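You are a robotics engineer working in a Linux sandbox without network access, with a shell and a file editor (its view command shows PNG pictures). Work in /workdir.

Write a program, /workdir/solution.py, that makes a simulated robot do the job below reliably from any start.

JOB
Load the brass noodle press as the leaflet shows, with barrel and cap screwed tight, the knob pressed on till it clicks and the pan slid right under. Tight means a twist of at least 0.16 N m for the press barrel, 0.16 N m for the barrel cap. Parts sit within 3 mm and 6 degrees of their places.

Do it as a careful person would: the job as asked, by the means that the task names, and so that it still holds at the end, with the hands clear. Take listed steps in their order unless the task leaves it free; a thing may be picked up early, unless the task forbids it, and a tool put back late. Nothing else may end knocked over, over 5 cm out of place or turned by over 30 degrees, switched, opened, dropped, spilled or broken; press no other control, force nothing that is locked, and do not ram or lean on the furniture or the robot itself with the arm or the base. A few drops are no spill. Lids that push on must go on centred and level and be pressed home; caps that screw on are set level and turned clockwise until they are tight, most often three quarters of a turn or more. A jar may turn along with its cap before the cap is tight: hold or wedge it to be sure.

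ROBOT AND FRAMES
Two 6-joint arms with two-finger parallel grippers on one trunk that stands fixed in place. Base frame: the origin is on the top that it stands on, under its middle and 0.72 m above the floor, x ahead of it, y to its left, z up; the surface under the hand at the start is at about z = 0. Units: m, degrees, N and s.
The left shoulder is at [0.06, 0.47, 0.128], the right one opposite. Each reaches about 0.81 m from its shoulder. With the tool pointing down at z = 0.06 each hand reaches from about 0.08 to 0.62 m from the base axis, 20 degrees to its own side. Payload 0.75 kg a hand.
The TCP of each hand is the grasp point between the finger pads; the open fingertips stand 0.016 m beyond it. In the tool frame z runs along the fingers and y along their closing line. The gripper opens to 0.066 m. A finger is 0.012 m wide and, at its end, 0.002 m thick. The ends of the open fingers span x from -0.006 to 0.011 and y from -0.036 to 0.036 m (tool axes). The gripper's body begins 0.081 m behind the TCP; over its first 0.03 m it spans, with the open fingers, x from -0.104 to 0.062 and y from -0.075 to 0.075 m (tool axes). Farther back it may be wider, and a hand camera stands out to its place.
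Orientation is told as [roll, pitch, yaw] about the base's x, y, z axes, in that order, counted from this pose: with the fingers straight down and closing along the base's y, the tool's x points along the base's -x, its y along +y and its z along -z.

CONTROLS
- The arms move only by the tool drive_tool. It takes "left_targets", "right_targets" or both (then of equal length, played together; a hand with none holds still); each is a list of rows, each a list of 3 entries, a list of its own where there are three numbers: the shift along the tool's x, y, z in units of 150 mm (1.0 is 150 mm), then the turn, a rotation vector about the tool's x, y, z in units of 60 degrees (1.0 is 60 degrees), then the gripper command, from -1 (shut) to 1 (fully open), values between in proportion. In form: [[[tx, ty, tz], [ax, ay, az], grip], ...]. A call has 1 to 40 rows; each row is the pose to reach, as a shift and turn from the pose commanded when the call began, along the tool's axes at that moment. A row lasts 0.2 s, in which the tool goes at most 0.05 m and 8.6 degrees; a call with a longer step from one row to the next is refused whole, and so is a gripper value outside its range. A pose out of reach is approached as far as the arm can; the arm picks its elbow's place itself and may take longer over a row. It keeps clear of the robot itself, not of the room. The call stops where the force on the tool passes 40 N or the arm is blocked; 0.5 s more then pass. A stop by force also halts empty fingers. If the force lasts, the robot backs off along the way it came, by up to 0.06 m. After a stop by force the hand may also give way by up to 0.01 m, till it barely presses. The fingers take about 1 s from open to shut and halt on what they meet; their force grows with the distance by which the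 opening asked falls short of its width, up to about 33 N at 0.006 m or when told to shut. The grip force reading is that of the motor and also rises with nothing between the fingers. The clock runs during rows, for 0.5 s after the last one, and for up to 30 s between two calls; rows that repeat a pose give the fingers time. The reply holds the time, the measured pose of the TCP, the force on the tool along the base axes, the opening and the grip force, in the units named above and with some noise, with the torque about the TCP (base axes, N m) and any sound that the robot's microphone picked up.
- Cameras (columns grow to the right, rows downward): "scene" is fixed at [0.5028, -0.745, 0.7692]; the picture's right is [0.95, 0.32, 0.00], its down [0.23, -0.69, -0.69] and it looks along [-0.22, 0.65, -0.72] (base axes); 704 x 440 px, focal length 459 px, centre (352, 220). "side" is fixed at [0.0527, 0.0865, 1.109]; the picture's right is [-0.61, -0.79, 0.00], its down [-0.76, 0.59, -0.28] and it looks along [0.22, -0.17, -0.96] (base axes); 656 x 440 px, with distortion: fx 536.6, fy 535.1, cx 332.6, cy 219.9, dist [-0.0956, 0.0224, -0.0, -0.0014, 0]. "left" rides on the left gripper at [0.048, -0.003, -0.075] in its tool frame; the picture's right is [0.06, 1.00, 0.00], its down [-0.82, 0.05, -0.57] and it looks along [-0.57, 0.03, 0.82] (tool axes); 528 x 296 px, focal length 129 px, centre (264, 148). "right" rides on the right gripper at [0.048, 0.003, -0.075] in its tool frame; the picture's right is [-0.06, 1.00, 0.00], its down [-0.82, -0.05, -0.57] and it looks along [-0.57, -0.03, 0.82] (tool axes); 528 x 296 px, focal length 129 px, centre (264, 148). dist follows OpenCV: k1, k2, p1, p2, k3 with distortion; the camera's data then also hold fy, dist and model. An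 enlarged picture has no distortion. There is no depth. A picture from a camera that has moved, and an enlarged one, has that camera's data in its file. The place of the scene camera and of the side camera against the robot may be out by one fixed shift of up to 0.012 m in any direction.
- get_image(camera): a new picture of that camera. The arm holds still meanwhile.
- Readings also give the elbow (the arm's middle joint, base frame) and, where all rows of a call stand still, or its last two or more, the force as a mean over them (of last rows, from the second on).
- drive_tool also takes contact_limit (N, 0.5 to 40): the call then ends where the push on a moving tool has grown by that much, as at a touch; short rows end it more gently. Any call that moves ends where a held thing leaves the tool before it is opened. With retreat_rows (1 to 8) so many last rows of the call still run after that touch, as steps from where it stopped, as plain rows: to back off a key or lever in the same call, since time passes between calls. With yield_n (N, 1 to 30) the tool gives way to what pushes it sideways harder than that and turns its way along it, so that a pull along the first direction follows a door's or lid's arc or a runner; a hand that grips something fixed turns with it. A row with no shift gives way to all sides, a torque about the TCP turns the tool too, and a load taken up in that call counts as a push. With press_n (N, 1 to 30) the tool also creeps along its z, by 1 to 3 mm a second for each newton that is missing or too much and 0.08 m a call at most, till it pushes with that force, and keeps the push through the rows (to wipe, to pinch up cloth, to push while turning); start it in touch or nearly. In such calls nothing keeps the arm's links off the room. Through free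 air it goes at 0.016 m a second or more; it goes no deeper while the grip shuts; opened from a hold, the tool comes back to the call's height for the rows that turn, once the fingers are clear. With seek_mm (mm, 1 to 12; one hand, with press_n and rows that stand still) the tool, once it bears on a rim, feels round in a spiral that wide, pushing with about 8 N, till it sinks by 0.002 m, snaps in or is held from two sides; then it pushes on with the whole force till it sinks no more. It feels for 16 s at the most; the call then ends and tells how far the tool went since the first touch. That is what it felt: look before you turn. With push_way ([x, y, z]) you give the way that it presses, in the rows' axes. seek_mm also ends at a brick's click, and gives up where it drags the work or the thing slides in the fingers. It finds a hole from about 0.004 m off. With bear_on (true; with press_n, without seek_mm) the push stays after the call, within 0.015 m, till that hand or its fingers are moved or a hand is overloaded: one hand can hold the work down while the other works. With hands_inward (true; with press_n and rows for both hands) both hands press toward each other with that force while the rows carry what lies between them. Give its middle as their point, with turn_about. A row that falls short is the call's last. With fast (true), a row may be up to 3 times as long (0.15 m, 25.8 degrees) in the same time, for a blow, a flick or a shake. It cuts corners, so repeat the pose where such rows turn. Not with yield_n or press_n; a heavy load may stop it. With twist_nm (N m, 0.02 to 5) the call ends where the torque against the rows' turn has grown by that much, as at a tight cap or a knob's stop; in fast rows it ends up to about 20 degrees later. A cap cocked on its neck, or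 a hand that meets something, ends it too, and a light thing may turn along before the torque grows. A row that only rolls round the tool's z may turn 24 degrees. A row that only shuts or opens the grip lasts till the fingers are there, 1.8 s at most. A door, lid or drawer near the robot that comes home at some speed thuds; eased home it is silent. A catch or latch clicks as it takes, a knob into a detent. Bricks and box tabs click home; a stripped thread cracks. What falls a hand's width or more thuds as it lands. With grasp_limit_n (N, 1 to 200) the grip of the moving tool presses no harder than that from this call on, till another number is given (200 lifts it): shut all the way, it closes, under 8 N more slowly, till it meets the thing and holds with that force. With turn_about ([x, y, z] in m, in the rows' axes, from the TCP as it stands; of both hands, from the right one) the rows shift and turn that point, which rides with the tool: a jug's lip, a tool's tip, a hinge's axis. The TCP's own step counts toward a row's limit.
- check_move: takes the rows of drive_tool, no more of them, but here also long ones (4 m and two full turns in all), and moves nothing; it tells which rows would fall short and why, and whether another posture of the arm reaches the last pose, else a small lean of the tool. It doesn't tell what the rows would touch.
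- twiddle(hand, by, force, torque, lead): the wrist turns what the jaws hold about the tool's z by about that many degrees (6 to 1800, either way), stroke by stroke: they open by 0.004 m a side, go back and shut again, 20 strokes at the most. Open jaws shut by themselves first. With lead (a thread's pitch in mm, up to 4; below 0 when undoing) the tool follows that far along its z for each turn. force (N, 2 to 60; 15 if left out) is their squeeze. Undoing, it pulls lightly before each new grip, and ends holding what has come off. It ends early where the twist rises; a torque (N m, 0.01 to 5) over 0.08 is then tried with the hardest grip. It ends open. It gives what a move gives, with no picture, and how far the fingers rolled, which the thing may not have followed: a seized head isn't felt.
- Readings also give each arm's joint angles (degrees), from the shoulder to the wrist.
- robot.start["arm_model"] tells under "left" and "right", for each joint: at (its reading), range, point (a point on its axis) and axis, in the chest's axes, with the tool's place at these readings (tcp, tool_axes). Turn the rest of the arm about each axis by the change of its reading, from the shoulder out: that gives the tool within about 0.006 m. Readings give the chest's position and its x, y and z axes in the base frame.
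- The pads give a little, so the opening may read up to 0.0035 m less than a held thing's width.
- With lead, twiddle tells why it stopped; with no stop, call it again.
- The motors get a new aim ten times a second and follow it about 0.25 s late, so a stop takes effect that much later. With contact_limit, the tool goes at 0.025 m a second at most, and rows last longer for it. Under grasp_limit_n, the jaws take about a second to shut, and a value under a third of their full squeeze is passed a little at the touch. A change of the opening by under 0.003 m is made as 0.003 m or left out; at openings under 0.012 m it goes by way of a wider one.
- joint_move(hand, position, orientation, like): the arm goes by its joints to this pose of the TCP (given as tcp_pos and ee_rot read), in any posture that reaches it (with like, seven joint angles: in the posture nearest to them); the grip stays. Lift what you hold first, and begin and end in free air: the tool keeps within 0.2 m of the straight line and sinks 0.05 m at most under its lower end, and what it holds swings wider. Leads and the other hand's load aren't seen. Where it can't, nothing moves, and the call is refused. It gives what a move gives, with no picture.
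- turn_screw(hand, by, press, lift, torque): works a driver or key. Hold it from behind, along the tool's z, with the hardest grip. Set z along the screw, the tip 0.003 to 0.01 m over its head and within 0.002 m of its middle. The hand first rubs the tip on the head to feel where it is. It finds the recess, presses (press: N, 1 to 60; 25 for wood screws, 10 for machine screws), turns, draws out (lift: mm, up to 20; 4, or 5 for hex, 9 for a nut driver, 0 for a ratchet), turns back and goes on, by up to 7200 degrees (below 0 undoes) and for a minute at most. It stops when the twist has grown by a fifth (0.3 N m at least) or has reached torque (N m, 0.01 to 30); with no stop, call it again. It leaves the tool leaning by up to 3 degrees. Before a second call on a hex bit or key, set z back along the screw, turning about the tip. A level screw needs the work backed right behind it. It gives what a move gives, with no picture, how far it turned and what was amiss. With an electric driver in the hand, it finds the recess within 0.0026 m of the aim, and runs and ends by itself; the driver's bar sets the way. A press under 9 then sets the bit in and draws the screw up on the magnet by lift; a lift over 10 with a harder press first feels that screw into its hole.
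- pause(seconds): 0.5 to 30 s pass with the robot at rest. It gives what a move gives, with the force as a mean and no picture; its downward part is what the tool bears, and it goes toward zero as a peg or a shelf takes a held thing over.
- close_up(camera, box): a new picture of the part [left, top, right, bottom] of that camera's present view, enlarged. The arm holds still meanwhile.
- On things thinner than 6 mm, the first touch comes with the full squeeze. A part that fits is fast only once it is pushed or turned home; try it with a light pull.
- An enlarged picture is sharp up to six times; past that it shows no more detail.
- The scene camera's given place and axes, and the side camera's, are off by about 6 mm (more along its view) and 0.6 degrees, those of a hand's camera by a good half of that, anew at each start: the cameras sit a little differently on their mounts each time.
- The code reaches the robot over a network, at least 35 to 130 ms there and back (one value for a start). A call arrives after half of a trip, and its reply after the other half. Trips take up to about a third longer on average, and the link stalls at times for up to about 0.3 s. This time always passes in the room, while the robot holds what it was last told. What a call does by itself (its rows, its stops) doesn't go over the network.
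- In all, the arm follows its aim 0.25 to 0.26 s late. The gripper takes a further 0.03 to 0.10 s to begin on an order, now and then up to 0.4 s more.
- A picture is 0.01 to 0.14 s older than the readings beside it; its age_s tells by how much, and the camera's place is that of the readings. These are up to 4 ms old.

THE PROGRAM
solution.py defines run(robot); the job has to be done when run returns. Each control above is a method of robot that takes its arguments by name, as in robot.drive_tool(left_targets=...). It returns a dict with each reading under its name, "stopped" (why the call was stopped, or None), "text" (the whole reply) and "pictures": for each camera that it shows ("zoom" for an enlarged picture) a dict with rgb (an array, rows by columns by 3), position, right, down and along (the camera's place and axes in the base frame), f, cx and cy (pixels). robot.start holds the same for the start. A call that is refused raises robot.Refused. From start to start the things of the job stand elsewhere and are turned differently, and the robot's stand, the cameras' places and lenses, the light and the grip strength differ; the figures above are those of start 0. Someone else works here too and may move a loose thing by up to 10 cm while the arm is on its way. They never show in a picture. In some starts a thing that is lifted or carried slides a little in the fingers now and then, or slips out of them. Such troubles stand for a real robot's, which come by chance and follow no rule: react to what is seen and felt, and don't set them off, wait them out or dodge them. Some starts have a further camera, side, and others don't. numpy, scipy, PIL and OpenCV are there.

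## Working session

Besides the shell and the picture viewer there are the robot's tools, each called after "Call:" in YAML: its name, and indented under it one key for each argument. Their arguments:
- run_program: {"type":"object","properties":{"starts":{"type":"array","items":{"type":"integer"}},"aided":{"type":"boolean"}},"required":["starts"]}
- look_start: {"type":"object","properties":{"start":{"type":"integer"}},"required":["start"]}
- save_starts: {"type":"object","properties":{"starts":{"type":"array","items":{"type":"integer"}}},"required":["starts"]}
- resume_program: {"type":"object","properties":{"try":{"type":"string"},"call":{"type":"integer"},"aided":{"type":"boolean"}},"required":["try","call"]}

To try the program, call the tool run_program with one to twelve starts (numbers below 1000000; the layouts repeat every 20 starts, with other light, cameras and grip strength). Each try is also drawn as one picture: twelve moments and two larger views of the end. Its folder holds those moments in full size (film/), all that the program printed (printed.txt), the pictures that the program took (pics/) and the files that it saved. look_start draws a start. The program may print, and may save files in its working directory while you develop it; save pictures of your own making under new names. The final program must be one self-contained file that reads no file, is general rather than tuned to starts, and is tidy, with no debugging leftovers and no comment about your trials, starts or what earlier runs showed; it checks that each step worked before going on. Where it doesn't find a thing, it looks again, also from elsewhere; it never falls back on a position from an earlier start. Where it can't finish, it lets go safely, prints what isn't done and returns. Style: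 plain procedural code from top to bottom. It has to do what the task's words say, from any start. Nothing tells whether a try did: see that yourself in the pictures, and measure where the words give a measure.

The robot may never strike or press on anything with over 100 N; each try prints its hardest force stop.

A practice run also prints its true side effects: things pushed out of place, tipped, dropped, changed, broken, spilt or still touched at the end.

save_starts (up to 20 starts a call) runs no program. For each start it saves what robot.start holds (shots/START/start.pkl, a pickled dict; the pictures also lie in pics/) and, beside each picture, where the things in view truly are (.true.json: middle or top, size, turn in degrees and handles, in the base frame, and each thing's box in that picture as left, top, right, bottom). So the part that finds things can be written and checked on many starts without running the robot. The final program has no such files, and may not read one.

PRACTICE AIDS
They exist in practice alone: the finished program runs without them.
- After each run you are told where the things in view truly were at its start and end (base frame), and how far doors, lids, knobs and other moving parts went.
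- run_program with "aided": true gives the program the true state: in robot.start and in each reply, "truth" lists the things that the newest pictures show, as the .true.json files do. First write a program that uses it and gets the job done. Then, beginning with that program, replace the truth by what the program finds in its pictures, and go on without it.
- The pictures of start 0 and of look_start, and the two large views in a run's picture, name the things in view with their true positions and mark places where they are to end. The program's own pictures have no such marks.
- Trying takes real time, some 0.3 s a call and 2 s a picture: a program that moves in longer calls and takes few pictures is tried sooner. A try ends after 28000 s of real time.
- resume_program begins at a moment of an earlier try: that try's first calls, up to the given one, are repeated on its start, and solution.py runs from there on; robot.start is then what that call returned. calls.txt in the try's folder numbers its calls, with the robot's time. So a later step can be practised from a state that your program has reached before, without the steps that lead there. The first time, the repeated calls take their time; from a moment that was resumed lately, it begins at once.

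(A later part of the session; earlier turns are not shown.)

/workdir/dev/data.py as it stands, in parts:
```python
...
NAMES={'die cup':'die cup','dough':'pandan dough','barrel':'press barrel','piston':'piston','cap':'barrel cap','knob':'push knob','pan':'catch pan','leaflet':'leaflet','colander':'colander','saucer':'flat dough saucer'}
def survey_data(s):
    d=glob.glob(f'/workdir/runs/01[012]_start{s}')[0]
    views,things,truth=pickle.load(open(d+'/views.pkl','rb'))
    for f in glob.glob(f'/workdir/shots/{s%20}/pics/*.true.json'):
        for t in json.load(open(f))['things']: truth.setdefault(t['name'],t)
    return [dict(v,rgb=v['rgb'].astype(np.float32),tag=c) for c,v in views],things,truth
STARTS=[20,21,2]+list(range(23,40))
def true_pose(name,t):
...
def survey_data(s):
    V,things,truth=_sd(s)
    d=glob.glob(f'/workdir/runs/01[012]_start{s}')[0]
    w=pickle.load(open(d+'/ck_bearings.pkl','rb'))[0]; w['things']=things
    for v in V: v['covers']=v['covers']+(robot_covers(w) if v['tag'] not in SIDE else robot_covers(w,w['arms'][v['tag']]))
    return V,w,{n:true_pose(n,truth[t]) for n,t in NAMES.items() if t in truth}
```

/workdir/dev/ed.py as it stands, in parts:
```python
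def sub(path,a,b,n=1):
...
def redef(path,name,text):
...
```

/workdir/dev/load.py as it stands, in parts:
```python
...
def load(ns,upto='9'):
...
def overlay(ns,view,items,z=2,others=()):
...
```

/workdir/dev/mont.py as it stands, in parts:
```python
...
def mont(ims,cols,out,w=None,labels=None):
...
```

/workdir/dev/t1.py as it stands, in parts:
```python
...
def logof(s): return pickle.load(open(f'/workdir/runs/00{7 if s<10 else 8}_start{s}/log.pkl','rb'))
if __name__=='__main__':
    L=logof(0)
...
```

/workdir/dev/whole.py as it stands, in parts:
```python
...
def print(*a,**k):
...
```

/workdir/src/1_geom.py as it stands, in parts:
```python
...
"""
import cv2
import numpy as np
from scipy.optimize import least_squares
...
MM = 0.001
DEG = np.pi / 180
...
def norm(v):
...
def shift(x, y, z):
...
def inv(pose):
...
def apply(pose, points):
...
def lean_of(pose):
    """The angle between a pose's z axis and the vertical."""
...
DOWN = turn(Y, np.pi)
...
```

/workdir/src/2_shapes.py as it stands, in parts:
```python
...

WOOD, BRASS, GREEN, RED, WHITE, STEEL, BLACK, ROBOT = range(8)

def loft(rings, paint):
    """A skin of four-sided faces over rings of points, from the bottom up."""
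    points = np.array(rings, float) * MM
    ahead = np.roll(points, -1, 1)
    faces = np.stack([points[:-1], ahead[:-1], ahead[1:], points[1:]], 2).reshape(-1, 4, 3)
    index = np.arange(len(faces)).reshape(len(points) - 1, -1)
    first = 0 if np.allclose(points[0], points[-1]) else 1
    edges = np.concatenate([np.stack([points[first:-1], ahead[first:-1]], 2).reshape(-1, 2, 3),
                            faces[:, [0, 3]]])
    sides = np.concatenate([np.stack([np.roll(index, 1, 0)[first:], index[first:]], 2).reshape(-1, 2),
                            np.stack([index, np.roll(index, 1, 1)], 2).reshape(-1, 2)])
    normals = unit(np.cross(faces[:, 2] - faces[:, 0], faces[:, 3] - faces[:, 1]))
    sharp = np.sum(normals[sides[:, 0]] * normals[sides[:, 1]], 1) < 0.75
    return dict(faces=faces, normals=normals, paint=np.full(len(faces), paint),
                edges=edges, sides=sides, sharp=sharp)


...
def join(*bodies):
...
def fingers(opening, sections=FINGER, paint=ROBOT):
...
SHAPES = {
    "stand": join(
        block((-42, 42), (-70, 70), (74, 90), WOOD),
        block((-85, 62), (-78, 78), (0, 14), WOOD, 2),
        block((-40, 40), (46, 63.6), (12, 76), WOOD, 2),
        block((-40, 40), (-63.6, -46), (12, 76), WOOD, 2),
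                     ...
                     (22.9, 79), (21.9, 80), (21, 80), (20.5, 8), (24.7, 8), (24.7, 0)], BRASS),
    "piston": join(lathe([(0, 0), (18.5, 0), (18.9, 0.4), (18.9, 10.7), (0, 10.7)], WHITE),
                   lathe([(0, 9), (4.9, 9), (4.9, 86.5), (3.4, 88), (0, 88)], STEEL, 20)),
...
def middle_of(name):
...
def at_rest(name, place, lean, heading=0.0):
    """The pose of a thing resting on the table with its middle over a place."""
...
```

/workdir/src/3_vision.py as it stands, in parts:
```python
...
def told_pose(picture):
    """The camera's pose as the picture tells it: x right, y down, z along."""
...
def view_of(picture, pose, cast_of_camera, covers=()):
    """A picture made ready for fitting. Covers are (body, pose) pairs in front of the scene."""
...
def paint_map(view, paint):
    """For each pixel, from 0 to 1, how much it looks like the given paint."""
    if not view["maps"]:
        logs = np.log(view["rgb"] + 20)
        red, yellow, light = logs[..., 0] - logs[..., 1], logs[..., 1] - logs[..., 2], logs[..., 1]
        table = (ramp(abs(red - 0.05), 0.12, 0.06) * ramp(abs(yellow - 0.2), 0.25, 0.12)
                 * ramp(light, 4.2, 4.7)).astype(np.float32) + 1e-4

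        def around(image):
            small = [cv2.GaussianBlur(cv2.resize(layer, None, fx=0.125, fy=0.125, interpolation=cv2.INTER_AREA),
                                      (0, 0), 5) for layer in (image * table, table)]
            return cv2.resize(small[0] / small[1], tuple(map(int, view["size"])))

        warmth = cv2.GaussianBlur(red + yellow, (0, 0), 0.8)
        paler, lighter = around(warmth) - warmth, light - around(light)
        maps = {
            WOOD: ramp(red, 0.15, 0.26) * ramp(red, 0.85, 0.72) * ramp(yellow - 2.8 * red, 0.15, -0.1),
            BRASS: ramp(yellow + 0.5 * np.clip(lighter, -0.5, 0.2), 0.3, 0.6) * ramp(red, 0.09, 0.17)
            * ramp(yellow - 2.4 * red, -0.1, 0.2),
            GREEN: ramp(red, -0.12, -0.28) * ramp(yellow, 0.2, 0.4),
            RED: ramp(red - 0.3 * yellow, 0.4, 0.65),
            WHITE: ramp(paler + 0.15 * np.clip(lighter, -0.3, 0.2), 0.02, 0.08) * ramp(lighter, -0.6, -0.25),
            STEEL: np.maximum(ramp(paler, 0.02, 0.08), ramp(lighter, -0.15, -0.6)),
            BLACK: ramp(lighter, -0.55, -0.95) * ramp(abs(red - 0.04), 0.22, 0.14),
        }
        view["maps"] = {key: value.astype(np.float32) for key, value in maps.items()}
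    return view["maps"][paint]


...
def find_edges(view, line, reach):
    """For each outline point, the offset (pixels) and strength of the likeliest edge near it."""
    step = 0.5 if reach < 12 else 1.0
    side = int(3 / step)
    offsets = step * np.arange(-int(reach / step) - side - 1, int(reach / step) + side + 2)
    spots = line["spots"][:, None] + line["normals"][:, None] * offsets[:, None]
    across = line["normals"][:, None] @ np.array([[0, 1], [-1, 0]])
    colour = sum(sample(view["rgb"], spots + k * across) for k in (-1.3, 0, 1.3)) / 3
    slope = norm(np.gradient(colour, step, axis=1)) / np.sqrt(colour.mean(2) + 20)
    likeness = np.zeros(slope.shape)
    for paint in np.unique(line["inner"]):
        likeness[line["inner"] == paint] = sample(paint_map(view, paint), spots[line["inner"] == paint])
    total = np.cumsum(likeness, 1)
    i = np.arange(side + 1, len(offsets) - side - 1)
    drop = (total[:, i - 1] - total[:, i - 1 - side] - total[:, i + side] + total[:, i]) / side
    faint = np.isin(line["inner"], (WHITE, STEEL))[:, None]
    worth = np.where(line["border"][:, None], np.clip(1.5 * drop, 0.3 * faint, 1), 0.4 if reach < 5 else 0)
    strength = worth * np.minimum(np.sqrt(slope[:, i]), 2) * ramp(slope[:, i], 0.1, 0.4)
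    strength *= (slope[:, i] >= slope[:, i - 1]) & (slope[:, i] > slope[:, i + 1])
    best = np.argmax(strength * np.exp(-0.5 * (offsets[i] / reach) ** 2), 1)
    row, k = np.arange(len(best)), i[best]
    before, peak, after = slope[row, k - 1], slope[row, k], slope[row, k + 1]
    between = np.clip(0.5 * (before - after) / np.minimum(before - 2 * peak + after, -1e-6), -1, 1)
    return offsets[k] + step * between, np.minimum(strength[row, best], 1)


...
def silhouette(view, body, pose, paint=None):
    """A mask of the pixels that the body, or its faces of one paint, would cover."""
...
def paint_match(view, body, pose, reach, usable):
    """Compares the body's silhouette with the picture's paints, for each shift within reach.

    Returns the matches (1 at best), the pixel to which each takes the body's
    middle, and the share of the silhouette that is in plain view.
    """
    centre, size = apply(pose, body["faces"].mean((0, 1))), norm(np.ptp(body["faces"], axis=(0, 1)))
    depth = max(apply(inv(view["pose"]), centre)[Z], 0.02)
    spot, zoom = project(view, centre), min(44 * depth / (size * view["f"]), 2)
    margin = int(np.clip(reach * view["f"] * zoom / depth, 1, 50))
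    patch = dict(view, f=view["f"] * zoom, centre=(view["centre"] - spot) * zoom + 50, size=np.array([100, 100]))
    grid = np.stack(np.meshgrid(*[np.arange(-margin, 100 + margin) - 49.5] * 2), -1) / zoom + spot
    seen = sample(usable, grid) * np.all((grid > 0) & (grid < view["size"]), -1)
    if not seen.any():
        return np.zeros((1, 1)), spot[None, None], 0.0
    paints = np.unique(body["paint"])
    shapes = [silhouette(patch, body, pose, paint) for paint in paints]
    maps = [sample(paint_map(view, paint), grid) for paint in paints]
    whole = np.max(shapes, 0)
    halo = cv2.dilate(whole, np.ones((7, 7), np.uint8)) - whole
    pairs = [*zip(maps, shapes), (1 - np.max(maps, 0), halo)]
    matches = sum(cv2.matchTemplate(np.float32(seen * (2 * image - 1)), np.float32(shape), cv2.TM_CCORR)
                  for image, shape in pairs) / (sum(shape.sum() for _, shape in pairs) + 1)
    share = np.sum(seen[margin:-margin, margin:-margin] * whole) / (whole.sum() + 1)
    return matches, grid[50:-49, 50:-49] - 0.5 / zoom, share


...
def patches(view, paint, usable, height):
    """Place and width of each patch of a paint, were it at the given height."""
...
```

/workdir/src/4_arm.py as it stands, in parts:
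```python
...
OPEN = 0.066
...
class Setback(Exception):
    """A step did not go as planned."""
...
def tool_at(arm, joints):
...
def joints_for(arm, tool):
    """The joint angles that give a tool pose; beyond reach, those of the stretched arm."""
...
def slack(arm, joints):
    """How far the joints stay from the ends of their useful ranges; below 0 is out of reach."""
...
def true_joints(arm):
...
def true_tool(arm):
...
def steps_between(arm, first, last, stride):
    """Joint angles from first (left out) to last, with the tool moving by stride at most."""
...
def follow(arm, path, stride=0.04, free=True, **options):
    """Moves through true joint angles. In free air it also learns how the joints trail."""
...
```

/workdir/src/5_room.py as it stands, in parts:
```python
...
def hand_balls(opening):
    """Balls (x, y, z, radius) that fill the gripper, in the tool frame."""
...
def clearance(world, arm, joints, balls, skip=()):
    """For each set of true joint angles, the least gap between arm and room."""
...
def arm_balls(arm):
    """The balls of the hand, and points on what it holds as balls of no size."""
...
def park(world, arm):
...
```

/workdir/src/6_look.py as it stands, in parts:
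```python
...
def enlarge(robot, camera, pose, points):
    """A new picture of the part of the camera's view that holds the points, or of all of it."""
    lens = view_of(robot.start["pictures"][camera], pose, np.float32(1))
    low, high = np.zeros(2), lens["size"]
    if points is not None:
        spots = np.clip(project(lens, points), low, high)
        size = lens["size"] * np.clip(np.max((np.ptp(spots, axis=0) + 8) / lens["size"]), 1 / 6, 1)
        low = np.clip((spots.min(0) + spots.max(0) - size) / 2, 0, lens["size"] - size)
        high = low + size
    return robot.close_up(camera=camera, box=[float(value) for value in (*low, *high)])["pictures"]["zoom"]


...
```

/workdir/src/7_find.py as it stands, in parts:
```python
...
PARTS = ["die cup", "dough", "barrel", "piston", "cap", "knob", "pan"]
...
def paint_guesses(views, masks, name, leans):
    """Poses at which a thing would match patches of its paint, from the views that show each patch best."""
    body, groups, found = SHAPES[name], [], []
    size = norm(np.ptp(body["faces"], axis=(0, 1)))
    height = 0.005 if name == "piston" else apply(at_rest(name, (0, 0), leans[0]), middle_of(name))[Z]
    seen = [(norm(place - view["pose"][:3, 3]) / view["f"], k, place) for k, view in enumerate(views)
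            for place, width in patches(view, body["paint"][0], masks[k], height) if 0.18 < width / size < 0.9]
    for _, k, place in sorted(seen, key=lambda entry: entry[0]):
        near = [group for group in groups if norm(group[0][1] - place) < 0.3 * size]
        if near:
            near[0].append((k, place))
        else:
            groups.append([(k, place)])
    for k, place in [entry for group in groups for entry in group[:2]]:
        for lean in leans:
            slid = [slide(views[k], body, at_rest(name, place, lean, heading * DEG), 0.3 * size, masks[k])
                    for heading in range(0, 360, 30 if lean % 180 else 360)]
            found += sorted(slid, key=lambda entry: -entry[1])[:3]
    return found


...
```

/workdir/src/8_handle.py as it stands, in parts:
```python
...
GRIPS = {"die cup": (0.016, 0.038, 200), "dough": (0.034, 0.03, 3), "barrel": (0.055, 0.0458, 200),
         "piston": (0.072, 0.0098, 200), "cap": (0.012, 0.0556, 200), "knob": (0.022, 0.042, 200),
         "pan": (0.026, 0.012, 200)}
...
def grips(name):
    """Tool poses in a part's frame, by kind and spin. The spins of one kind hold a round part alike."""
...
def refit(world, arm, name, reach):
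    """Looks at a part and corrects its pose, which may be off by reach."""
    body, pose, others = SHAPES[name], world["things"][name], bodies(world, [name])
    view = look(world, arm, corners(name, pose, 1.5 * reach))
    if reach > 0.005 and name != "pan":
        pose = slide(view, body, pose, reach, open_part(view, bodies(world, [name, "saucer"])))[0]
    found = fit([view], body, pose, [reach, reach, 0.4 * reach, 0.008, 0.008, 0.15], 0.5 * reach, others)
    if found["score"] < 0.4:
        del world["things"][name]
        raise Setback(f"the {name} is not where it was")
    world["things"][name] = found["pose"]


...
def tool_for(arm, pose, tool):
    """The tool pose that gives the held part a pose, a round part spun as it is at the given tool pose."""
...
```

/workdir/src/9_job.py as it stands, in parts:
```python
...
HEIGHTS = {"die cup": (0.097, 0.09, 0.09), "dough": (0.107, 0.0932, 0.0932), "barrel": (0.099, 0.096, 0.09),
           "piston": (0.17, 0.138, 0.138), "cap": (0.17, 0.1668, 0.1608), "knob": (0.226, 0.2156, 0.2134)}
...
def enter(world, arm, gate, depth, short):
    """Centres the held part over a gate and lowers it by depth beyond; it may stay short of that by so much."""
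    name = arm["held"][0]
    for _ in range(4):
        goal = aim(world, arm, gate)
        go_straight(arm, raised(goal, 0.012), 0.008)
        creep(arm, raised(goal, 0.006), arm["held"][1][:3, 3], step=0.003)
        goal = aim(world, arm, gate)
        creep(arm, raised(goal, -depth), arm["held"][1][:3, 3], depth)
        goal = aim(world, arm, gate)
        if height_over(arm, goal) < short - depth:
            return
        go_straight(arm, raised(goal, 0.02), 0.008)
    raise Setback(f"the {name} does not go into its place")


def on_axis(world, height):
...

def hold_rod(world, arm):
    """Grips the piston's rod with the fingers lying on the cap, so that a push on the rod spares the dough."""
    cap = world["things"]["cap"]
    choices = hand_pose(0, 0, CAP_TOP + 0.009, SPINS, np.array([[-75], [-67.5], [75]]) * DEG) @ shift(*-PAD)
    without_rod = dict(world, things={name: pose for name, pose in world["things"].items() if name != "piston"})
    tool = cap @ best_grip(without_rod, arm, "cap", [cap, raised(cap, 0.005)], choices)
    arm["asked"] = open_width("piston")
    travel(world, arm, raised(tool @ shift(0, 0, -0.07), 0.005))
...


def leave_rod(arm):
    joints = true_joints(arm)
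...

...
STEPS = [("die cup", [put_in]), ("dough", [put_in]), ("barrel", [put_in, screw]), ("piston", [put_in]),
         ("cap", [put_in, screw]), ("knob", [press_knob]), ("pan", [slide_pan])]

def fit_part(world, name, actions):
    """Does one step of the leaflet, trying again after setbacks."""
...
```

```bash
cd /workdir && cat runs/035_start43/pics/541_zoom.json; cat > dev/views.py <<'EOF'
from data import *
def picture(run,call):
    d=glob.glob('/workdir/runs/'+run+'*')[0]
    calls=[int(l.split()[0]) for l in open(d+'/calls.txt') if l[0].isdigit() and 'close_up' in l]
    fs=sorted(glob.glob(d+'/pics/*_zoom.png'),key=lambda f:int(f.split('/')[-1].split('_')[0]))
    f=fs[len(fs)-len(calls)+calls.index(call)]
    j=json.load(open(f[:-4]+'.json'))
    return dict(j,rgb=cv2.imread(f)[...,::-1])
def world_of(run,ck):
    d=glob.glob('/workdir/runs/'+run+'*')[0]
    w,n,start=pickle.load(open(d+'/ck_%s.pkl'%ck,'rb')); return w,start
def hand_view(w,hand,pic,opening):
    arm=dict(w['arms'][hand],opening=opening); camera=arm['camera']@arm['mount']
    read=joints_for(arm,told_pose(pic)@inv(arm['camera'])); tool=tool_at(arm,read+arm['offsets'])
    return dict(view_of(pic,tool@camera,arm['cast'],[(fingers(opening),tool)]),read=read,tool=tool)
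EOF
cd dev && python3 - <<'EOF'
from views import *
p=picture('035_start43',499); print({k:v for k,v in p.items() if k!='rgb'})
EOF
```

```text
{"position": [0.1599, -0.0428, 0.1792], "right": [0.9786, 0.2056, 0.0033], "down": [0.045, -0.2298, 0.9722], "along": [0.2007, -0.9513, -0.2342], "f": 259.1, "cx": 250.3, "cy": 296.2, "age_s": 0.047}{'position': [0.1599, -0.0428, 0.1792], 'right': [0.9786, 0.2056, 0.0033], 'down': [0.045, -0.2298, 0.9722], 'along': [0.2007, -0.9513, -0.2342], 'f': 259.1, 'cx': 250.3, 'cy': 296.2, 'age_s': 0.047}
```

```bash
cd /workdir/dev && cat > t9.py <<'EOF'
from views import *
CASES=[('034_start42','right',[367,369,373,381],(0.132,-0.195),(0.33,0)),('035_start41','right',[392,394,399,406],(0.121,0.083),(0.18,-0.05)),
 ('035_start43','left',[499,501,506,513],(0.196,-0.21),(0.33,0.1)),('035_start44','right',[362,364,369,376],(0.514,-0.098),(0.38,-0.05))]
import views as VV
rng=np.random.default_rng(0); ims=[]
for run,hand,calls,true,st in CASES:
    w,start=world_of(run,'barrel'); S=w['things']['stand']; T=S@shift(true[0]-st[0],true[1]-st[1],0)
    V=[hand_view(w,hand,picture(run,c),0.066 if k==0 else 0.0398) for k,c in enumerate(calls)]
    for trial in range(4):
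        w['things']['piston']=shift(*(rng.normal(size=2)*0.007*(trial>0)),0)@T; out=[]
        for v,reach in zip(V,(0.02,0.005,0.004,0.003)):
            globals()['look']=lambda *a,v=v:v
            fs=[]; _f=fit
            def fit(*a,**k): r=_f(*a,**k); fs.append(r); return r
            try: refit(w,w['arms'][hand],'piston',reach)
            except Setback as e: out.append('FAIL %.2f'%fs[-1]['score']); fit=_f; break
            fit=_f
            out.append('%.2f %s'%(fs[-1]['score'],np.round((apply(w['things']['piston'],[0,0,.07])-apply(T,[0,0,.07]))*1000,1)))
            if trial==0: ims.append(overlay(globals(),v,[(SHAPES['piston'],w['things']['piston'])],1))
        print(run,' | '.join(out))
mont(ims,4,'/workdir/dev/a.png',480)
EOF
python3 t9.py; python3 - <<'EOF'
from ed import *
sub('2_shapes.py','WOOD, BRASS, GREEN, RED, WHITE, STEEL, BLACK, ROBOT = range(8)','WOOD, BRASS, GREEN, RED, WHITE, SHADED, STEEL, BLACK, ROBOT = range(9)')
sub('2_shapes.py','''    """A skin of four-sided faces over rings of points, from the bottom up."""''','''    """A skin of four-sided faces over rings of points, from the bottom up. Each band may have its own paint."""''')
sub('2_shapes.py','paint=np.full(len(faces), paint),','paint=(0 * index + np.reshape(paint, (-1, 1))).ravel(),')
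sub('2_shapes.py','(18.9, 10.7), (0, 10.7)], WHITE)','(18.9, 10.7), (0, 10.7)], [SHADED] * 3 + [WHITE])')
sub('3_vision.py','''        view["maps"] = {key''','''        maps[SHADED] = 1 - maps[WHITE]
        view["maps"] = {key''')
sub('3_vision.py','faint = np.isin(line["inner"], (WHITE, STEEL))','faint = np.isin(line["inner"], (WHITE, SHADED, STEEL))')
sub('3_vision.py','''    paints = np.unique(body["paint"])
''','''    paints = np.setdiff1d(body["paint"], SHADED)
''')
sub('3_vision.py','''    whole = np.max(shapes, 0)
''','''    whole = silhouette(patch, body, pose)
''')
sub('7_find.py','patches(view, body["paint"][0], masks[k], height)','patches(view, paint, masks[k], height)')
sub('7_find.py','''    height = 0.005 if name == "piston" else apply(at_rest(name, (0, 0), leans[0]), middle_of(name))[Z]
''','''    paint, height = body["paint"][0], apply(at_rest(name, (0, 0), leans[0]), middle_of(name))[Z]
    if name == "piston":
        paint, height = WHITE, 0.01
''')
sub('8_handle.py','[reach, reach, 0.4 * reach, 0.008, 0.008, 0.15]','[reach, reach, 0.001, 0.008, 0.008, 0.15]')
EOF
echo; python3 t9.py
```

```text
Traceback (most recent call last):
  File "/workdir/dev/t9.py", line 15, in <module>
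    try: refit(w,w['arms'][hand],'piston',reach)
         ~~~~~^^^^^^^^^^^^^^^^^^^^^^^^^^^^^^^^^^
  File "/workdir/src/8_handle.py", line 97, in refit
    view = look(world, arm, corners(name, pose, 1.5 * reach))
  File "/workdir/src/6_look.py", line 56, in look
    picture = enlarge(arm["robot"], arm["hand"], true_tool(arm) @ camera, points)
  File "/workdir/src/6_look.py", line 43, in enlarge
    lens = view_of(robot.start["pictures"][camera], pose, np.float32(1))
                   ^^^^^^^^^^^
AttributeError: 'NoneType' object has no attribute 'start'
Traceback (most recent call last):
  File "/workdir/dev/t9.py", line 15, in <module>
    try: refit(w,w['arms'][hand],'piston',reach)
         ~~~~~^^^^^^^^^^^^^^^^^^^^^^^^^^^^^^^^^^
  File "/workdir/src/8_handle.py", line 97, in refit
    view = look(world, arm, corners(name, pose, 1.5 * reach))
  File "/workdir/src/6_look.py", line 56, in look
    picture = enlarge(arm["robot"], arm["hand"], true_tool(arm) @ camera, points)
  File "/workdir/src/6_look.py", line 43, in enlarge
    lens = view_of(robot.start["pictures"][camera], pose, np.float32(1))
                   ^^^^^^^^^^^
AttributeError: 'NoneType' object has no attribute 'start'
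```

View /workdir/dev/a.png

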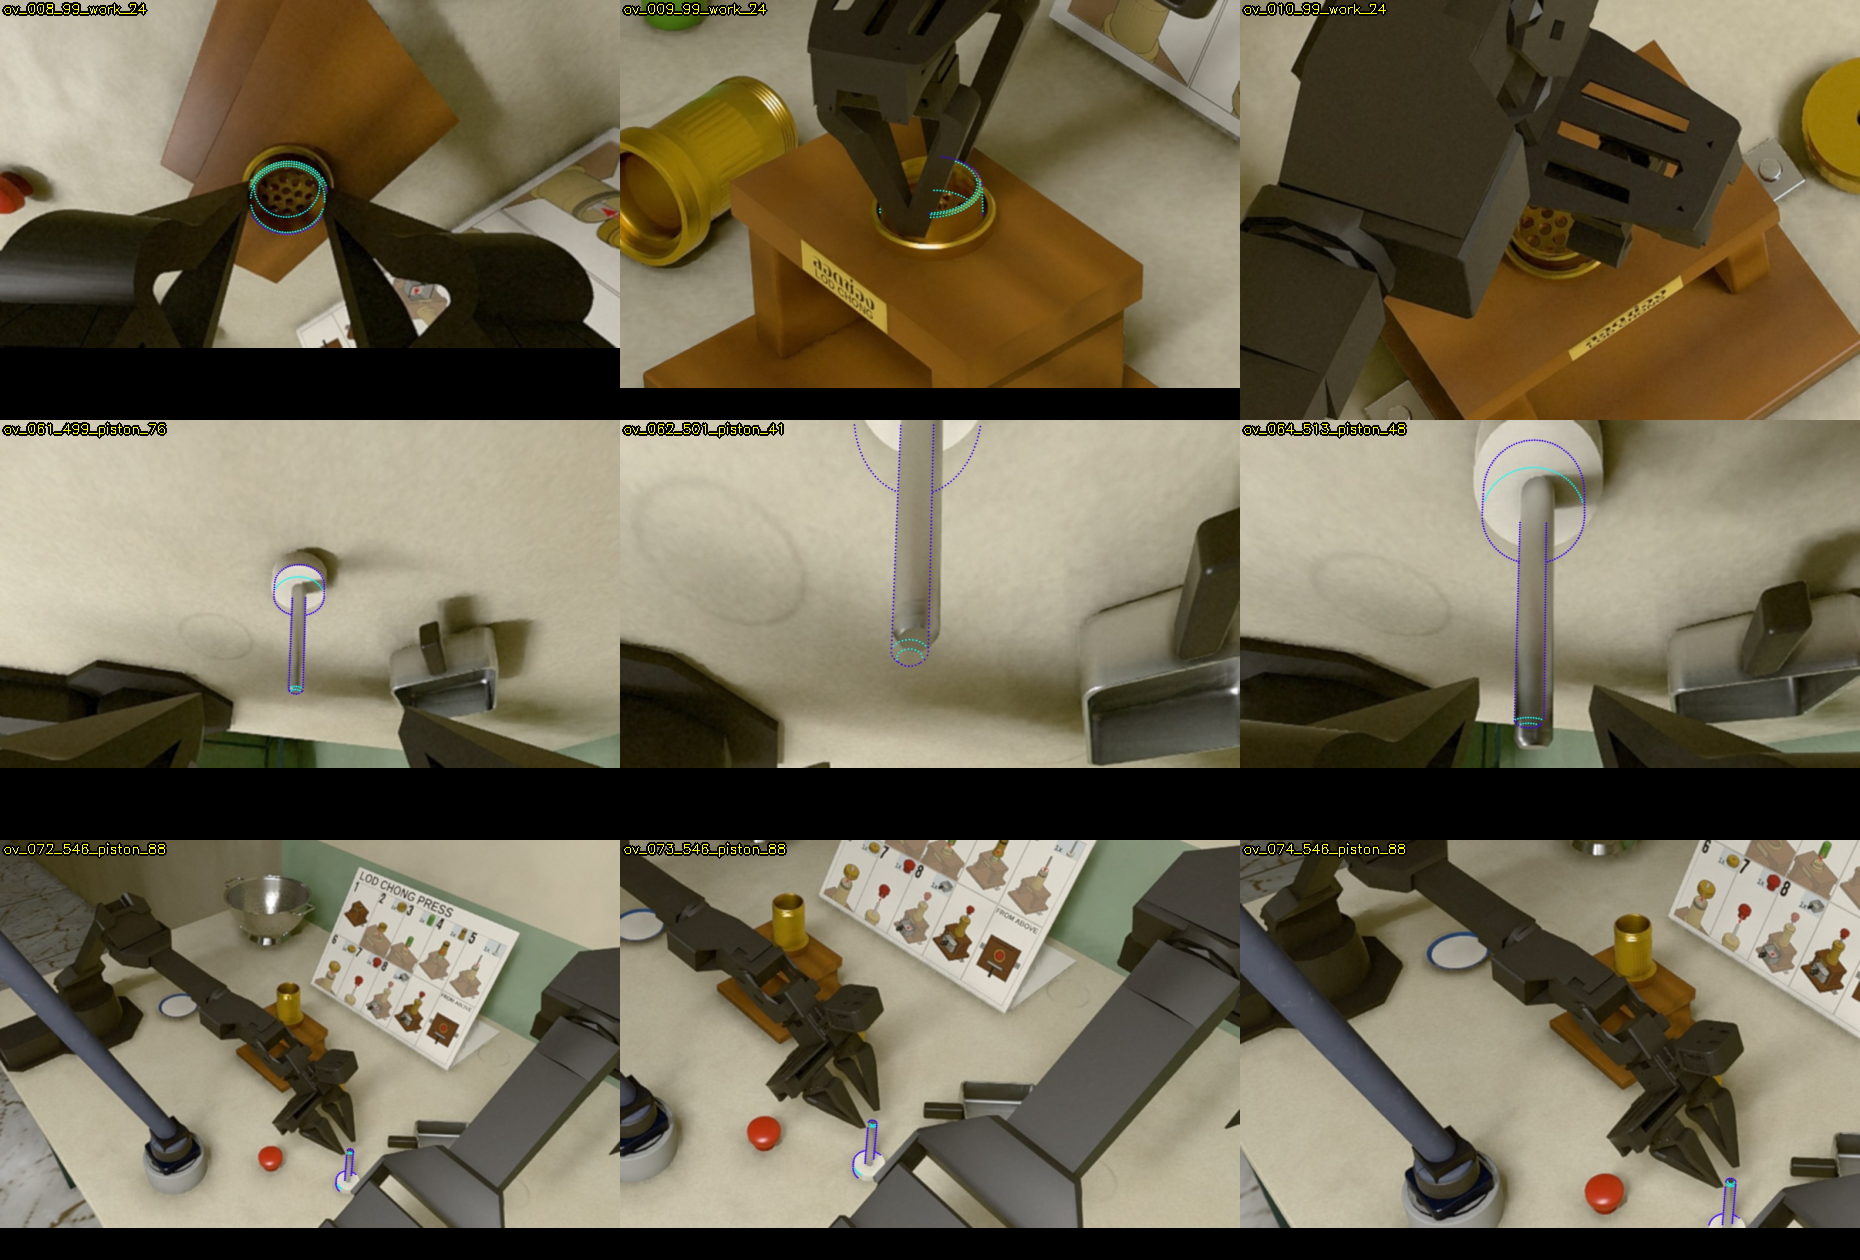

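```bash
cd /workdir/dev && sed -i "s/^from views import \*/from views import *\nload(globals())/" t9.py && python3 t9.py
```

```text
034_start42 0.88 [-0.2 -0.6  0.1] | 0.90 [-0.5 -1.5  1.5] | 0.90 [-0.7 -1.5  1.8] | 0.87 [-0.5 -1.6  1.5]
034_start42 0.88 [-0.2 -0.6  0.1] | 0.91 [-0.5 -1.5  1.5] | 0.90 [-0.7 -1.4  1.7] | 0.87 [-0.5 -1.6  1.5]
034_start42 0.88 [-0.2 -0.6  0.1] | 0.90 [-0.5 -1.5  1.5] | 0.90 [-0.7 -1.5  1.8] | 0.87 [-0.5 -1.6  1.5]
034_start42 0.88 [-0.2 -0.6  0.1] | 0.90 [-0.5 -1.5  1.5] | 0.90 [-0.7 -1.5  1.8] | 0.87 [-0.5 -1.6  1.5]
035_start41 0.89 [3.6 0.3 0.1] | 0.90 [ 3.6 -0.7  0.9] | 0.92 [ 3.4 -1.1  0.9] | 0.93 [ 3.3 -1.4  1.2]
035_start41 0.89 [3.6 0.3 0.1] | 0.90 [ 3.6 -0.7  0.9] | 0.92 [ 3.4 -1.1  0.9] | 0.93 [ 3.3 -1.4  1.2]
035_start41 0.89 [3.6 0.4 0.1] | 0.90 [ 3.6 -0.7  0.9] | 0.92 [ 3.4 -1.   0.9] | 0.93 [ 3.3 -1.4  1.2]
035_start41 0.89 [3.6 0.3 0.1] | 0.91 [ 3.6 -0.7  0.9] | 0.92 [ 3.4 -1.1  0.9] | 0.93 [ 3.3 -1.4  1.2]
035_start43 0.93 [ 1.3 -4.1  1.1] | 0.95 [ 1.6 -2.7  2.3] | 0.93 [ 1.3 -1.4  3.2] | 0.96 [ 0.9 -1.4  3.1]
035_start43 0.94 [ 1.3 -4.1  1.1] | 0.95 [ 1.6 -2.7  2.3] | 0.93 [ 1.3 -1.4  3.2] | 0.96 [ 0.9 -1.4  3.1]
035_start43 0.94 [ 1.3 -4.2  1.1] | 0.95 [ 1.6 -2.7  2.3] | 0.93 [ 1.3 -1.4  3.2] | 0.96 [ 0.9 -1.4  3.1]
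035_start43 0.94 [ 1.3 -4.1  1.1] | 0.95 [ 1.6 -2.7  2.3] | 0.93 [ 1.3 -1.4  3.2] | 0.96 [ 0.9 -1.4  3.1]
035_start44 0.89 [1.3 1.2 0.4] | 0.94 [1.1 1.  1.7] | 0.94 [0.8 0.7 2.1] | 0.94 [0.8 0.5 2. ]
035_start44 0.89 [1.3 1.2 0.4] | 0.94 [1.1 1.  1.7] | 0.94 [0.8 0.7 2.1] | 0.95 [0.8 0.5 2. ]
035_start44 0.89 [1.3 1.2 0.4] | 0.94 [1.1 1.  1.7] | 0.94 [0.8 0.7 2.1] | 0.95 [0.8 0.5 2. ]
035_start44 0.89 [1.3 1.2 0.4] | 0.94 [1.1 1.  1.7] | 0.94 [0.8 0.7 2.1] | 0.94 [0.8 0.5 2. ]
```

```bash
cd /workdir/dev && cat > kin.py <<'EOF'
"""Kinematic stand-in: perfect arms, perfect sight. usage: kin.py layouts [steps] [seed]"""
from data import *
load(globals())
import copy
STANDS={}
def layout(s):
    s=s%20; d=glob.glob(f'/workdir/runs/01[012]_start{STARTS[s]}')[0]
    w,n,start=pickle.load(open(d+'/ck_bearings.pkl','rb'))
    V,things,truth=pickle.load(open(d+'/views.pkl','rb'))
    for f in glob.glob(f'/workdir/shots/{s}/pics/*.true.json'):
        for t in json.load(open(f))['things']: truth.setdefault(t['name'],t)
    S=things['stand']; xs=np.array([.18,.28,.33,.38]); ys=np.array([-.05,0,.05,.1])
    w['things']={n:true_pose(n,truth[t]) for n,t in NAMES.items() if t in truth}
    w['things']['stand']=shift(xs[np.argmin(abs(xs-S[0,3]))],ys[np.argmin(abs(ys-S[1,3]))],0)
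    w['fitted']=[]; w['sounds']=[]
    for a in w['arms'].values(): a['gripped']=0; a['drift']=np.zeros(6); a['sounds']=w['sounds']
    return w
import os
if not os.path.exists('/workdir/dev/layouts.pkl'): pickle.dump([layout(s) for s in range(20)],open('/workdir/dev/layouts.pkl','wb'))
LAY=pickle.load(open('/workdir/dev/layouts.pkl','rb'))
class R:
    class Refused(Exception): pass
G=dict(world=None,name=None,log=[],min=(1,''),slack=(9,''),truth={},phase='')
def lead(arm,joints,way): return np.zeros(6)
FRICTION=np.zeros(6)
import inspect as _insp
def drive(arm,commands,**k):
    w=G['world']; J=np.array(commands)+arm['offsets']
    stack=[f.function for f in _insp.stack(0)[1:6]]
    who='/'.join(s for s in stack if s not in('follow','go_straight','<module>','main','fit_part'))
    skip=[G['name']]+(['piston','cap'] if 'hold_rod' in stack or 'leave_rod' in stack else [])
    if 'travel' in stack: skip=[]
    c=clearance(w,arm,J,hand_balls(min(arm['opening'],OPEN)),skip).min()
    if c<G['min'][0]: G['min']=(c,who)
    sl=slack(arm,J).min()
    if sl<G['slack'][0] and 'roll' not in stack: G['slack']=(sl,who)
    arm['read']=arm['command']=np.array(commands[-1])
    if arm['asked']>0: arm['opening']=arm['asked']
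    elif not arm['held']: arm['opening']=GRIPS['piston' if 'hold_rod' in stack else G['name']][1]-0.001
    return {'stopped':None,arm['hand']+'_moment':np.zeros(3),'heard':None}
def push(arm,joints,force,stride=0.02):
    if force[2]<-25: G['world']['sounds'].append('snap')
    return dict(heard='snap' if force[2]<-25 else None)
def reset_command(arm): arm['command']=arm['read']
def roll(arm,angle):
    drive(arm,[arm['command']+np.eye(6)[5]*angle]); G['turned']=G.get('turned',0)+(angle if arm['asked']==0 else 0)
    if G['turned']>1080*DEG and arm['asked']==0: G['turned']=0; return 0.6
    return 0.1
def refit(*a): pass
def see_load(*a): return True
def hand_error(*a): return np.eye(4)
def aim(world,arm,pose): return tool_for(arm,pose,true_tool(arm))
def views_of_work(*a,**k): return []
def fit(views,body,pose,*a,**k): return dict(pose=pose,score=0.8,count=100)
def survey(world,names):
    for n in names: world['things'][n]=G['truth'][n]
_plan=plan
def plan(world,name,way):
    t=time.process_time(); arm,kind,rest=_plan(world,name,way)
    g=grips(name)[kind][0]
    G['log'].append('%s%.0f%s'%(arm['hand'][0],lean_of(g@DOWN)/DEG*np.sign((g[:3,X]@[0,0,1])+1e-9),'' if rest is None else '>(%.2f,%.2f,%.0f)'%(*rest[:2,3],lean_of(rest)/DEG))); return arm,kind,rest
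_grasp=grasp
def grasp(world,arm,name):
    G['truth'][name]=world['things'][name]; _grasp(world,arm,name)
    if name=='pan': G['log'].append('g%s%.0f@%.0f'%(arm['hand'][0],lean_of(true_tool(arm)@DOWN)/DEG,(inv(world['things']['stand'])@G['truth'][name])[0,3]*1000))
def print(*a,**k):
    import builtins
    if k.get('real'): builtins.print(*a,flush=True)
    else: G['log'].append('!'+' '.join(map(str,a)))
def main(s,only=None,change=None):
    w=copy.deepcopy(LAY[s]); w['robot']=R; G['world']=w
    if change: change(w)
    G['truth']=dict(w['things']); out=[]; ok=True
    for a in w['arms'].values(): a['command']=a['read']
    for name,actions in STEPS:
        if only and name not in only:
            if PARTS.index(name)<max(map(PARTS.index,only)): w['things'][name]=on_axis(w,HEIGHTS[name][2]); w['fitted'].append(name)
            continue
        G.update(name=name,log=[],min=(1,''),slack=(9,''))
        try: fit_part(w,name,actions)
        except Setback as e: G['log'].append('FAILED'); ok=False
        out.append('%s[%s]'%(name[:3],' '.join(G['log']))+(' gap %.0f %s'%(G['min'][0]*1000,G['min'][1]) if G['min'][0]<0.0005 else '')+(' slack %.0f %s'%(G['slack'][0]/DEG,G['slack'][1]) if G['slack'][0]<-1*DEG else ''))
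        if not ok: break
    else:
        try:
            for a in w['arms'].values(): park(w,a)
        except Setback as e: out.append('PARK '+str(e))
    print(s,w['things']['stand'][:2,3],' '.join(out),real=1)
    return w
if __name__=='__main__':
    for s in eval(sys.argv[1]): main(s,sys.argv[2].split(',') if len(sys.argv)>2 else None)
EOF
export OMP_NUM_THREADS=1; python3 kin.py "[]"; time (python3 kin.py "range(0,10)" > k1.txt & python3 kin.py "range(10,20)" > k2.txt; wait); cat k1.txt k2.txt | cut -c1-700
```

```text
0 [0.38 0.05] die[l-8] gap 0 steer/creep/enter/put_in dou[l-8] bar[l67] pis[r0>(0.18,0.00,0) r-38] cap[r-38] kno[r0>(0.18,0.00,0) r-38] pan[r8 gr8@80 gr22@-28]
1 [ 0.18 -0.05] die[l-8] gap 0 steer/creep/enter/put_in dou[l-8] bar[l-53] pis[r-15] cap[r-8] kno[r-8] pan[r-8 gr8@152 !Trying again: the right arm has no free way. !Trying again: the right arm has no free way. !Trying again: the right arm has no free way. !Trying again: the right arm has no free way. !Trying again: the right arm has no free way. FAILED] slack -41 back_off
2 [0.33 0.  ] die[r-8] gap 0 steer/creep/enter/put_in dou[l0>(0.14,0.06,0) l-15] bar[l-53] pis[r-23] cap[r-23] kno[r-23] pan[r0 gr0@81 gr8@-58]
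3 [0.33 0.1 ] die[l0] gap 0 steer/creep/enter/put_in dou[l0] bar[l-53] pis[l-45] cap[l0 !Trying again: the left arm has no free way. !Trying again: the left arm has no free way.] slack -2 back_off kno[l-15] pan[r23 gr22@34 !Trying again: the right arm has no free way. !Trying again: the right arm has no free way. !Trying again: the right arm has no free way. !Trying again: the right arm has no free way. !Trying again: the right arm has no free way. FAILED] slack -42 back_off
4 [ 0.38 -0.05] die[r-15] gap -0 steer/creep/enter/put_in dou[r-15] bar[l-90>(0.14,0.22,95) l-53] pis[r-23] cap[r-23] kno[r-23] pan[r0 gr0@-115 gr7@-58]
5 [0.33 0.  ] die[r-8] gap 0 steer/creep/enter/put_in dou[r-23] bar[l-90>(0.14,0.18,95) l-53] pis[r-23] cap[r-23] kno[r-23] pan[r0 gr0@49 gr8@-58]
6 [0.33 0.  ] die[r-8] gap 0 steer/creep/enter/put_in dou[l0>(0.14,0.06,0) l-15] bar[l75] pis[l-23] cap[r0>(0.14,-0.06,0) r-23] kno[l-45] pan[r8 gr8@54 gr15@-28]
7 [ 0.33 -0.05] die[r0] dou[r-15] bar[l90>(0.25,0.15,95) l-60] pis[r-15] cap[r-15] kno[r-15] pan[r0 gr0@126 gr8@-58]
8 [ 0.28 -0.05] die[l-15] gap -0 steer/creep/enter/put_in dou[l-15] bar[l-53] pis[r-15] cap[r-8] kno[r-15] pan[r-8 gr7@67 gr8@-58 gr15@-28]
9 [ 0.33 -0.05] die[r0] dou[l0>(0.14,0.04,0) l-23] bar[l-53] pis[r-15] cap[r-15] kno[r-23] pan[r0 gr0@-47 gr7@-58]
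10 [0.33 0.  ] die[l-8] gap 0 steer/creep/enter/put_in dou[l-53] bar[l75] pis[r-23] cap[r-23] kno[r-23] pan[r8>(0.14,0.06,0) gr7@226 r-23 gr23@-190 gr7@-58]
11 [ 0.33 -0.05] die[l-23] gap -1 steer/creep/enter/put_in dou[l-23] bar[l67] pis[r-15] cap[r-15] kno[r-15] pan[r0 gr0@15 gr7@-58]
12 [0.33 0.  ] die[l-8] gap 0 steer/creep/enter/put_in dou[l-15] bar[l-53] pis[r-23] cap[r-23] kno[r-23] pan[r0 gr0@11 gr8@-58]
13 [ 0.38 -0.05] die[r-8] gap 0 steer/creep/enter/put_in dou[r-15] bar[l-90>(0.14,0.24,95) l-53] pis[r-38] cap[r-23] kno[r-23] pan[r0 gr0@140 gr7@-58]
14 [ 0.38 -0.05] die[r-8] gap 0 steer/creep/enter/put_in dou[l15>(0.12,0.02,0) l-23] bar[l-60] pis[r-23] cap[r-23] kno[r-23] pan[r0 gr0@-30 gr8@-58]
15 [ 0.38 -0.05] die[r-8] gap 0 steer/creep/enter/put_in dou[l23>(0.14,0.04,0) l-23] bar[l67] pis[r-23] cap[r-23] kno[r-23] pan[r0 gr0@77 gr8@-58]
16 [0.33 0.1 ] die[l0] gap 0 steer/creep/enter/put_in dou[l0] bar[l60] pis[r-15>(0.12,0.10,0) r-45] cap[r-45] kno[l-45] pan[r-23 gr23@-4 !Trying again: the right arm has no free way. !Trying again: the right arm has no free way. !Trying again: the right arm has no free way. !Trying again: the right arm has no free way. !Trying again: the right arm has no free way. FAILED] slack -42 back_off
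17 [ 0.38 -0.05] die[r-8] gap 0 steer/creep/enter/put_in dou[r-23] bar[l-90>(0.14,0.22,95) l-53] pis[r-23] cap[r-23] kno[r-23] pan[r0 gr0@17 gr7@-58]
18 [0.33 0.  ] die[l-8] gap 0 steer/creep/enter/put_in dou[l-15] bar[l52] pis[l-23] cap[l-38] kno[l-53] pan[r-23 gr23@117 !Trying again: the right arm has no free way. !Trying again: the right arm has no free way. !Trying again: the right arm has no free way. !Trying again: the right arm has no free way. !Trying again: the right arm has no free way. FAILED] slack -42 back_off
19 [0.33 0.  ] die[l-8] gap 0 steer/creep/enter/put_in dou[l-15] bar[l52] pis[l-38] cap[l-23] kno[l-53] pan[r8 gr8@-47 !Trying again: the right arm has no free way. !Trying again: the right arm has no free way. !Trying again: the right arm has no free way. !Trying again: the right arm has no free way. !Trying again: the right arm has no free way. FAILED] slack -42 back_off
real	4m37.133s
user	8m39.271s
sys	0m19.891s
```

```bash
cd /workdir/dev && cat > t10.py <<'EOF'
import kin
from kin import *
_travel=kin.travel; cases=[]
def travel(world,arm,goal):
    try: return _travel(world,arm,goal)
    except Setback as e:
        if 'free' in str(e):
            first,last=true_joints(arm),joints_for(arm,goal); b=arm_balls(arm)
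            path=first+np.linspace(0,1,11)[:,None]*(last-first)
            print(first/DEG,last/DEG,clearance(world,arm,path,b)*1000,real=1)
            cases.append((copy.deepcopy(dict(world,robot=None)),arm['hand'],goal)); raise KeyboardInterrupt
        raise
kin.travel=travel
for s,n in [(1,'pan'),(3,'cap'),(3,'pan'),(16,'pan'),(18,'pan'),(19,'pan')]:
    try: main(s,[n])
    except KeyboardInterrupt: pass
pickle.dump(cases,open('cases.pkl','wb'))
EOF
python3 t10.py
```

```text
[ 21.67  -4.16 126.09   8.46  55.57 -72.97] [  92.57    9.56  106.55    7.81   66.35 -110.72] [ 46.    47.55  48.97  50.    40.34  23.38  -2.46 -17.35  -8.85  -8.64   4.95]
[ -62.38   49.38   43.72    0.     86.91 -117.38] [-53.92  23.43  49.23  -0.   107.34   6.08] [11.02 19.38 15.34 18.79 10.45 15.41  4.87  8.08  2.9   6.14 29.1 ]
[ 55.46   7.85 113.72 -24.72  64.53 -68.58] [ 87.63  50.84  39.55 -22.49  88.74 -92.04] [46.   50.   50.   50.   50.   35.93 -0.69 -8.55 -7.51 -7.99 12.  ]
[ 33.83  10.57 109.86  26.34  56.08 -88.38] [ 87.63  50.88  39.47 -22.49  88.77  87.94] [ 46.    35.66  17.65   4.32  -8.81  -6.99 -18.68 -20.55  -8.61  -5.36  12.  ]
[  9.21  -9.84 135.29   3.44  32.17  -7.35] [ 87.14  26.59  82.99 -23.86  70.87  95.15] [46.   42.84 40.04 38.02 36.92 37.04 20.5  -8.94 -7.7  -7.93 12.  ]
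19 [0.33 0.  ] pan[r0 gr0@-47 gr7@-58]
```

```bash
cd /workdir/dev && python3 - <<'EOF'
from ed import *
sub('1_geom.py','''import cv2
import numpy as np''','''from functools import lru_cache

import cv2
import numpy as np''')
redef('5_room.py','travel','''
def find_route(world, arm, ends, wide):
    """The shortest free route between two sets of true joint angles, over a cloud of waypoints; or None.

    Away from the ends it keeps a gap as wide as given to everything.
    """
    balls, random = arm_balls(arm), np.random.default_rng(int(wide / MM))
    gaps, spots = clearance(world, arm, ends, balls), tool_at(arm, ends)[:, :3, 3]

    def free(joints):
        away = norm(tool_at(arm, joints)[:, None, :3, 3] - spots)
        return clearance(world, arm, joints, balls) > np.minimum((gaps - 0.002 + 4 * wide * away).min(1), wide)

    @lru_cache(None)
    def linked(i, j):
        return i == j or free(np.array(steps_between(arm, points[i], points[j], 0.012))).all()

    shares = np.clip(random.uniform(-0.7, 1.7, (240, 1)) + np.eye(6)[5] * random.normal(0, 0.4, (240, 1)), 0, 1)
    offsets = random.normal((0, 0, 1), 0.6, (240, 3)) * random.uniform(0.02, 0.16, (240, 1))
    points = joints_for(arm, shift(*offsets.T) @ tool_at(arm, ends[0] + shares * (ends[1] - ends[0])))
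    points = np.concatenate([ends, points[(slack(arm, points) > 0) & free(points)]])
    lengths = norm((points[:, None] - points) * [1, 1, 1, 0.6, 0.6, 0.2]) + 0.05 * (1 - np.eye(len(points)))
    order = np.argsort(lengths[0, :, None] + lengths + lengths[1], axis=None)
    for i, j in zip(*np.unravel_index(order, lengths.shape)):
        if linked.cache_info().misses < 600 and linked(0, i) and linked(j, 1) and linked(i, j):
            return points[[k for k in dict.fromkeys((i, j, 1)) if k != 0]]
    return None


def travel(world, arm, goal):
    """Moves the tool to a pose through free air."""
    ends = np.array([true_joints(arm), joints_for(arm, goal)])
    if slack(arm, ends[1]) < -2 * DEG:
        raise Setback(f"the {arm['hand']} arm cannot reach the place")
    for wide in (0.025, 0.016, 0.01):
        route = find_route(world, arm, ends, wide)
        if route is not None:
            return follow(arm, route, 0.045 if arm["held"] is None else 0.035)
    raise Setback(f"the {arm['hand']} arm has no free way")
''')
EOF
cat > t11.py <<'EOF'
from kin import *
for w,hand,goal in pickle.load(open('cases.pkl','rb')):
    arm=w['arms'][hand]; ends=np.array([true_joints(arm),joints_for(arm,goal)])
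    for wide in (0.025,0.016,0.01):
        t=time.time(); r=find_route(w,arm,ends,wide); print(wide,'%.1fs'%(time.time()-t),None if r is None else tool_at(arm,r)[:,:3,3].round(2).tolist(),real=1)
EOF
python3 t11.py
```

```text
0.025 14.3s [[0.15, -0.17, 0.15], [0.02, -0.13, 0.14], [0.02, -0.1, 0.08]]
0.016 6.4s [[0.15, -0.16, 0.14], [0.01, -0.13, 0.14], [0.02, -0.1, 0.08]]
0.01 15.3s [[0.12, -0.19, 0.19], [-0.0, -0.12, 0.12], [0.02, -0.1, 0.08]]
0.025 1.4s [[0.29, 0.02, 0.23], [0.3, 0.1, 0.3], [0.33, 0.1, 0.27]]
0.016 0.4s [[0.29, 0.08, 0.3], [0.33, 0.1, 0.27]]
0.01 0.4s [[0.28, 0.03, 0.24], [0.33, 0.1, 0.27]]
0.025 9.4s [[0.18, -0.05, 0.16], [0.15, 0.07, 0.13], [0.16, 0.1, 0.08]]
0.016 3.4s [[0.22, -0.02, 0.16], [0.15, 0.07, 0.14], [0.16, 0.1, 0.08]]
0.01 4.5s [[0.12, 0.07, 0.16], [0.16, 0.1, 0.08]]
0.025 15.8s [[0.22, -0.06, 0.24], [0.12, 0.06, 0.14], [0.16, 0.1, 0.08]]
0.016 5.8s [[0.28, -0.09, 0.17], [0.15, 0.0, 0.24], [0.16, 0.1, 0.08]]
0.01 11.9s [[0.33, -0.18, 0.1], [0.15, -0.01, 0.18], [0.16, 0.1, 0.08]]
0.025 18.6s None
0.016 13.0s [[0.22, -0.11, 0.16], [0.12, -0.02, 0.14], [0.16, 0.0, 0.08]]
0.01 12.6s [[0.34, -0.17, 0.15], [0.13, -0.04, 0.16], [0.16, 0.0, 0.08]]
```

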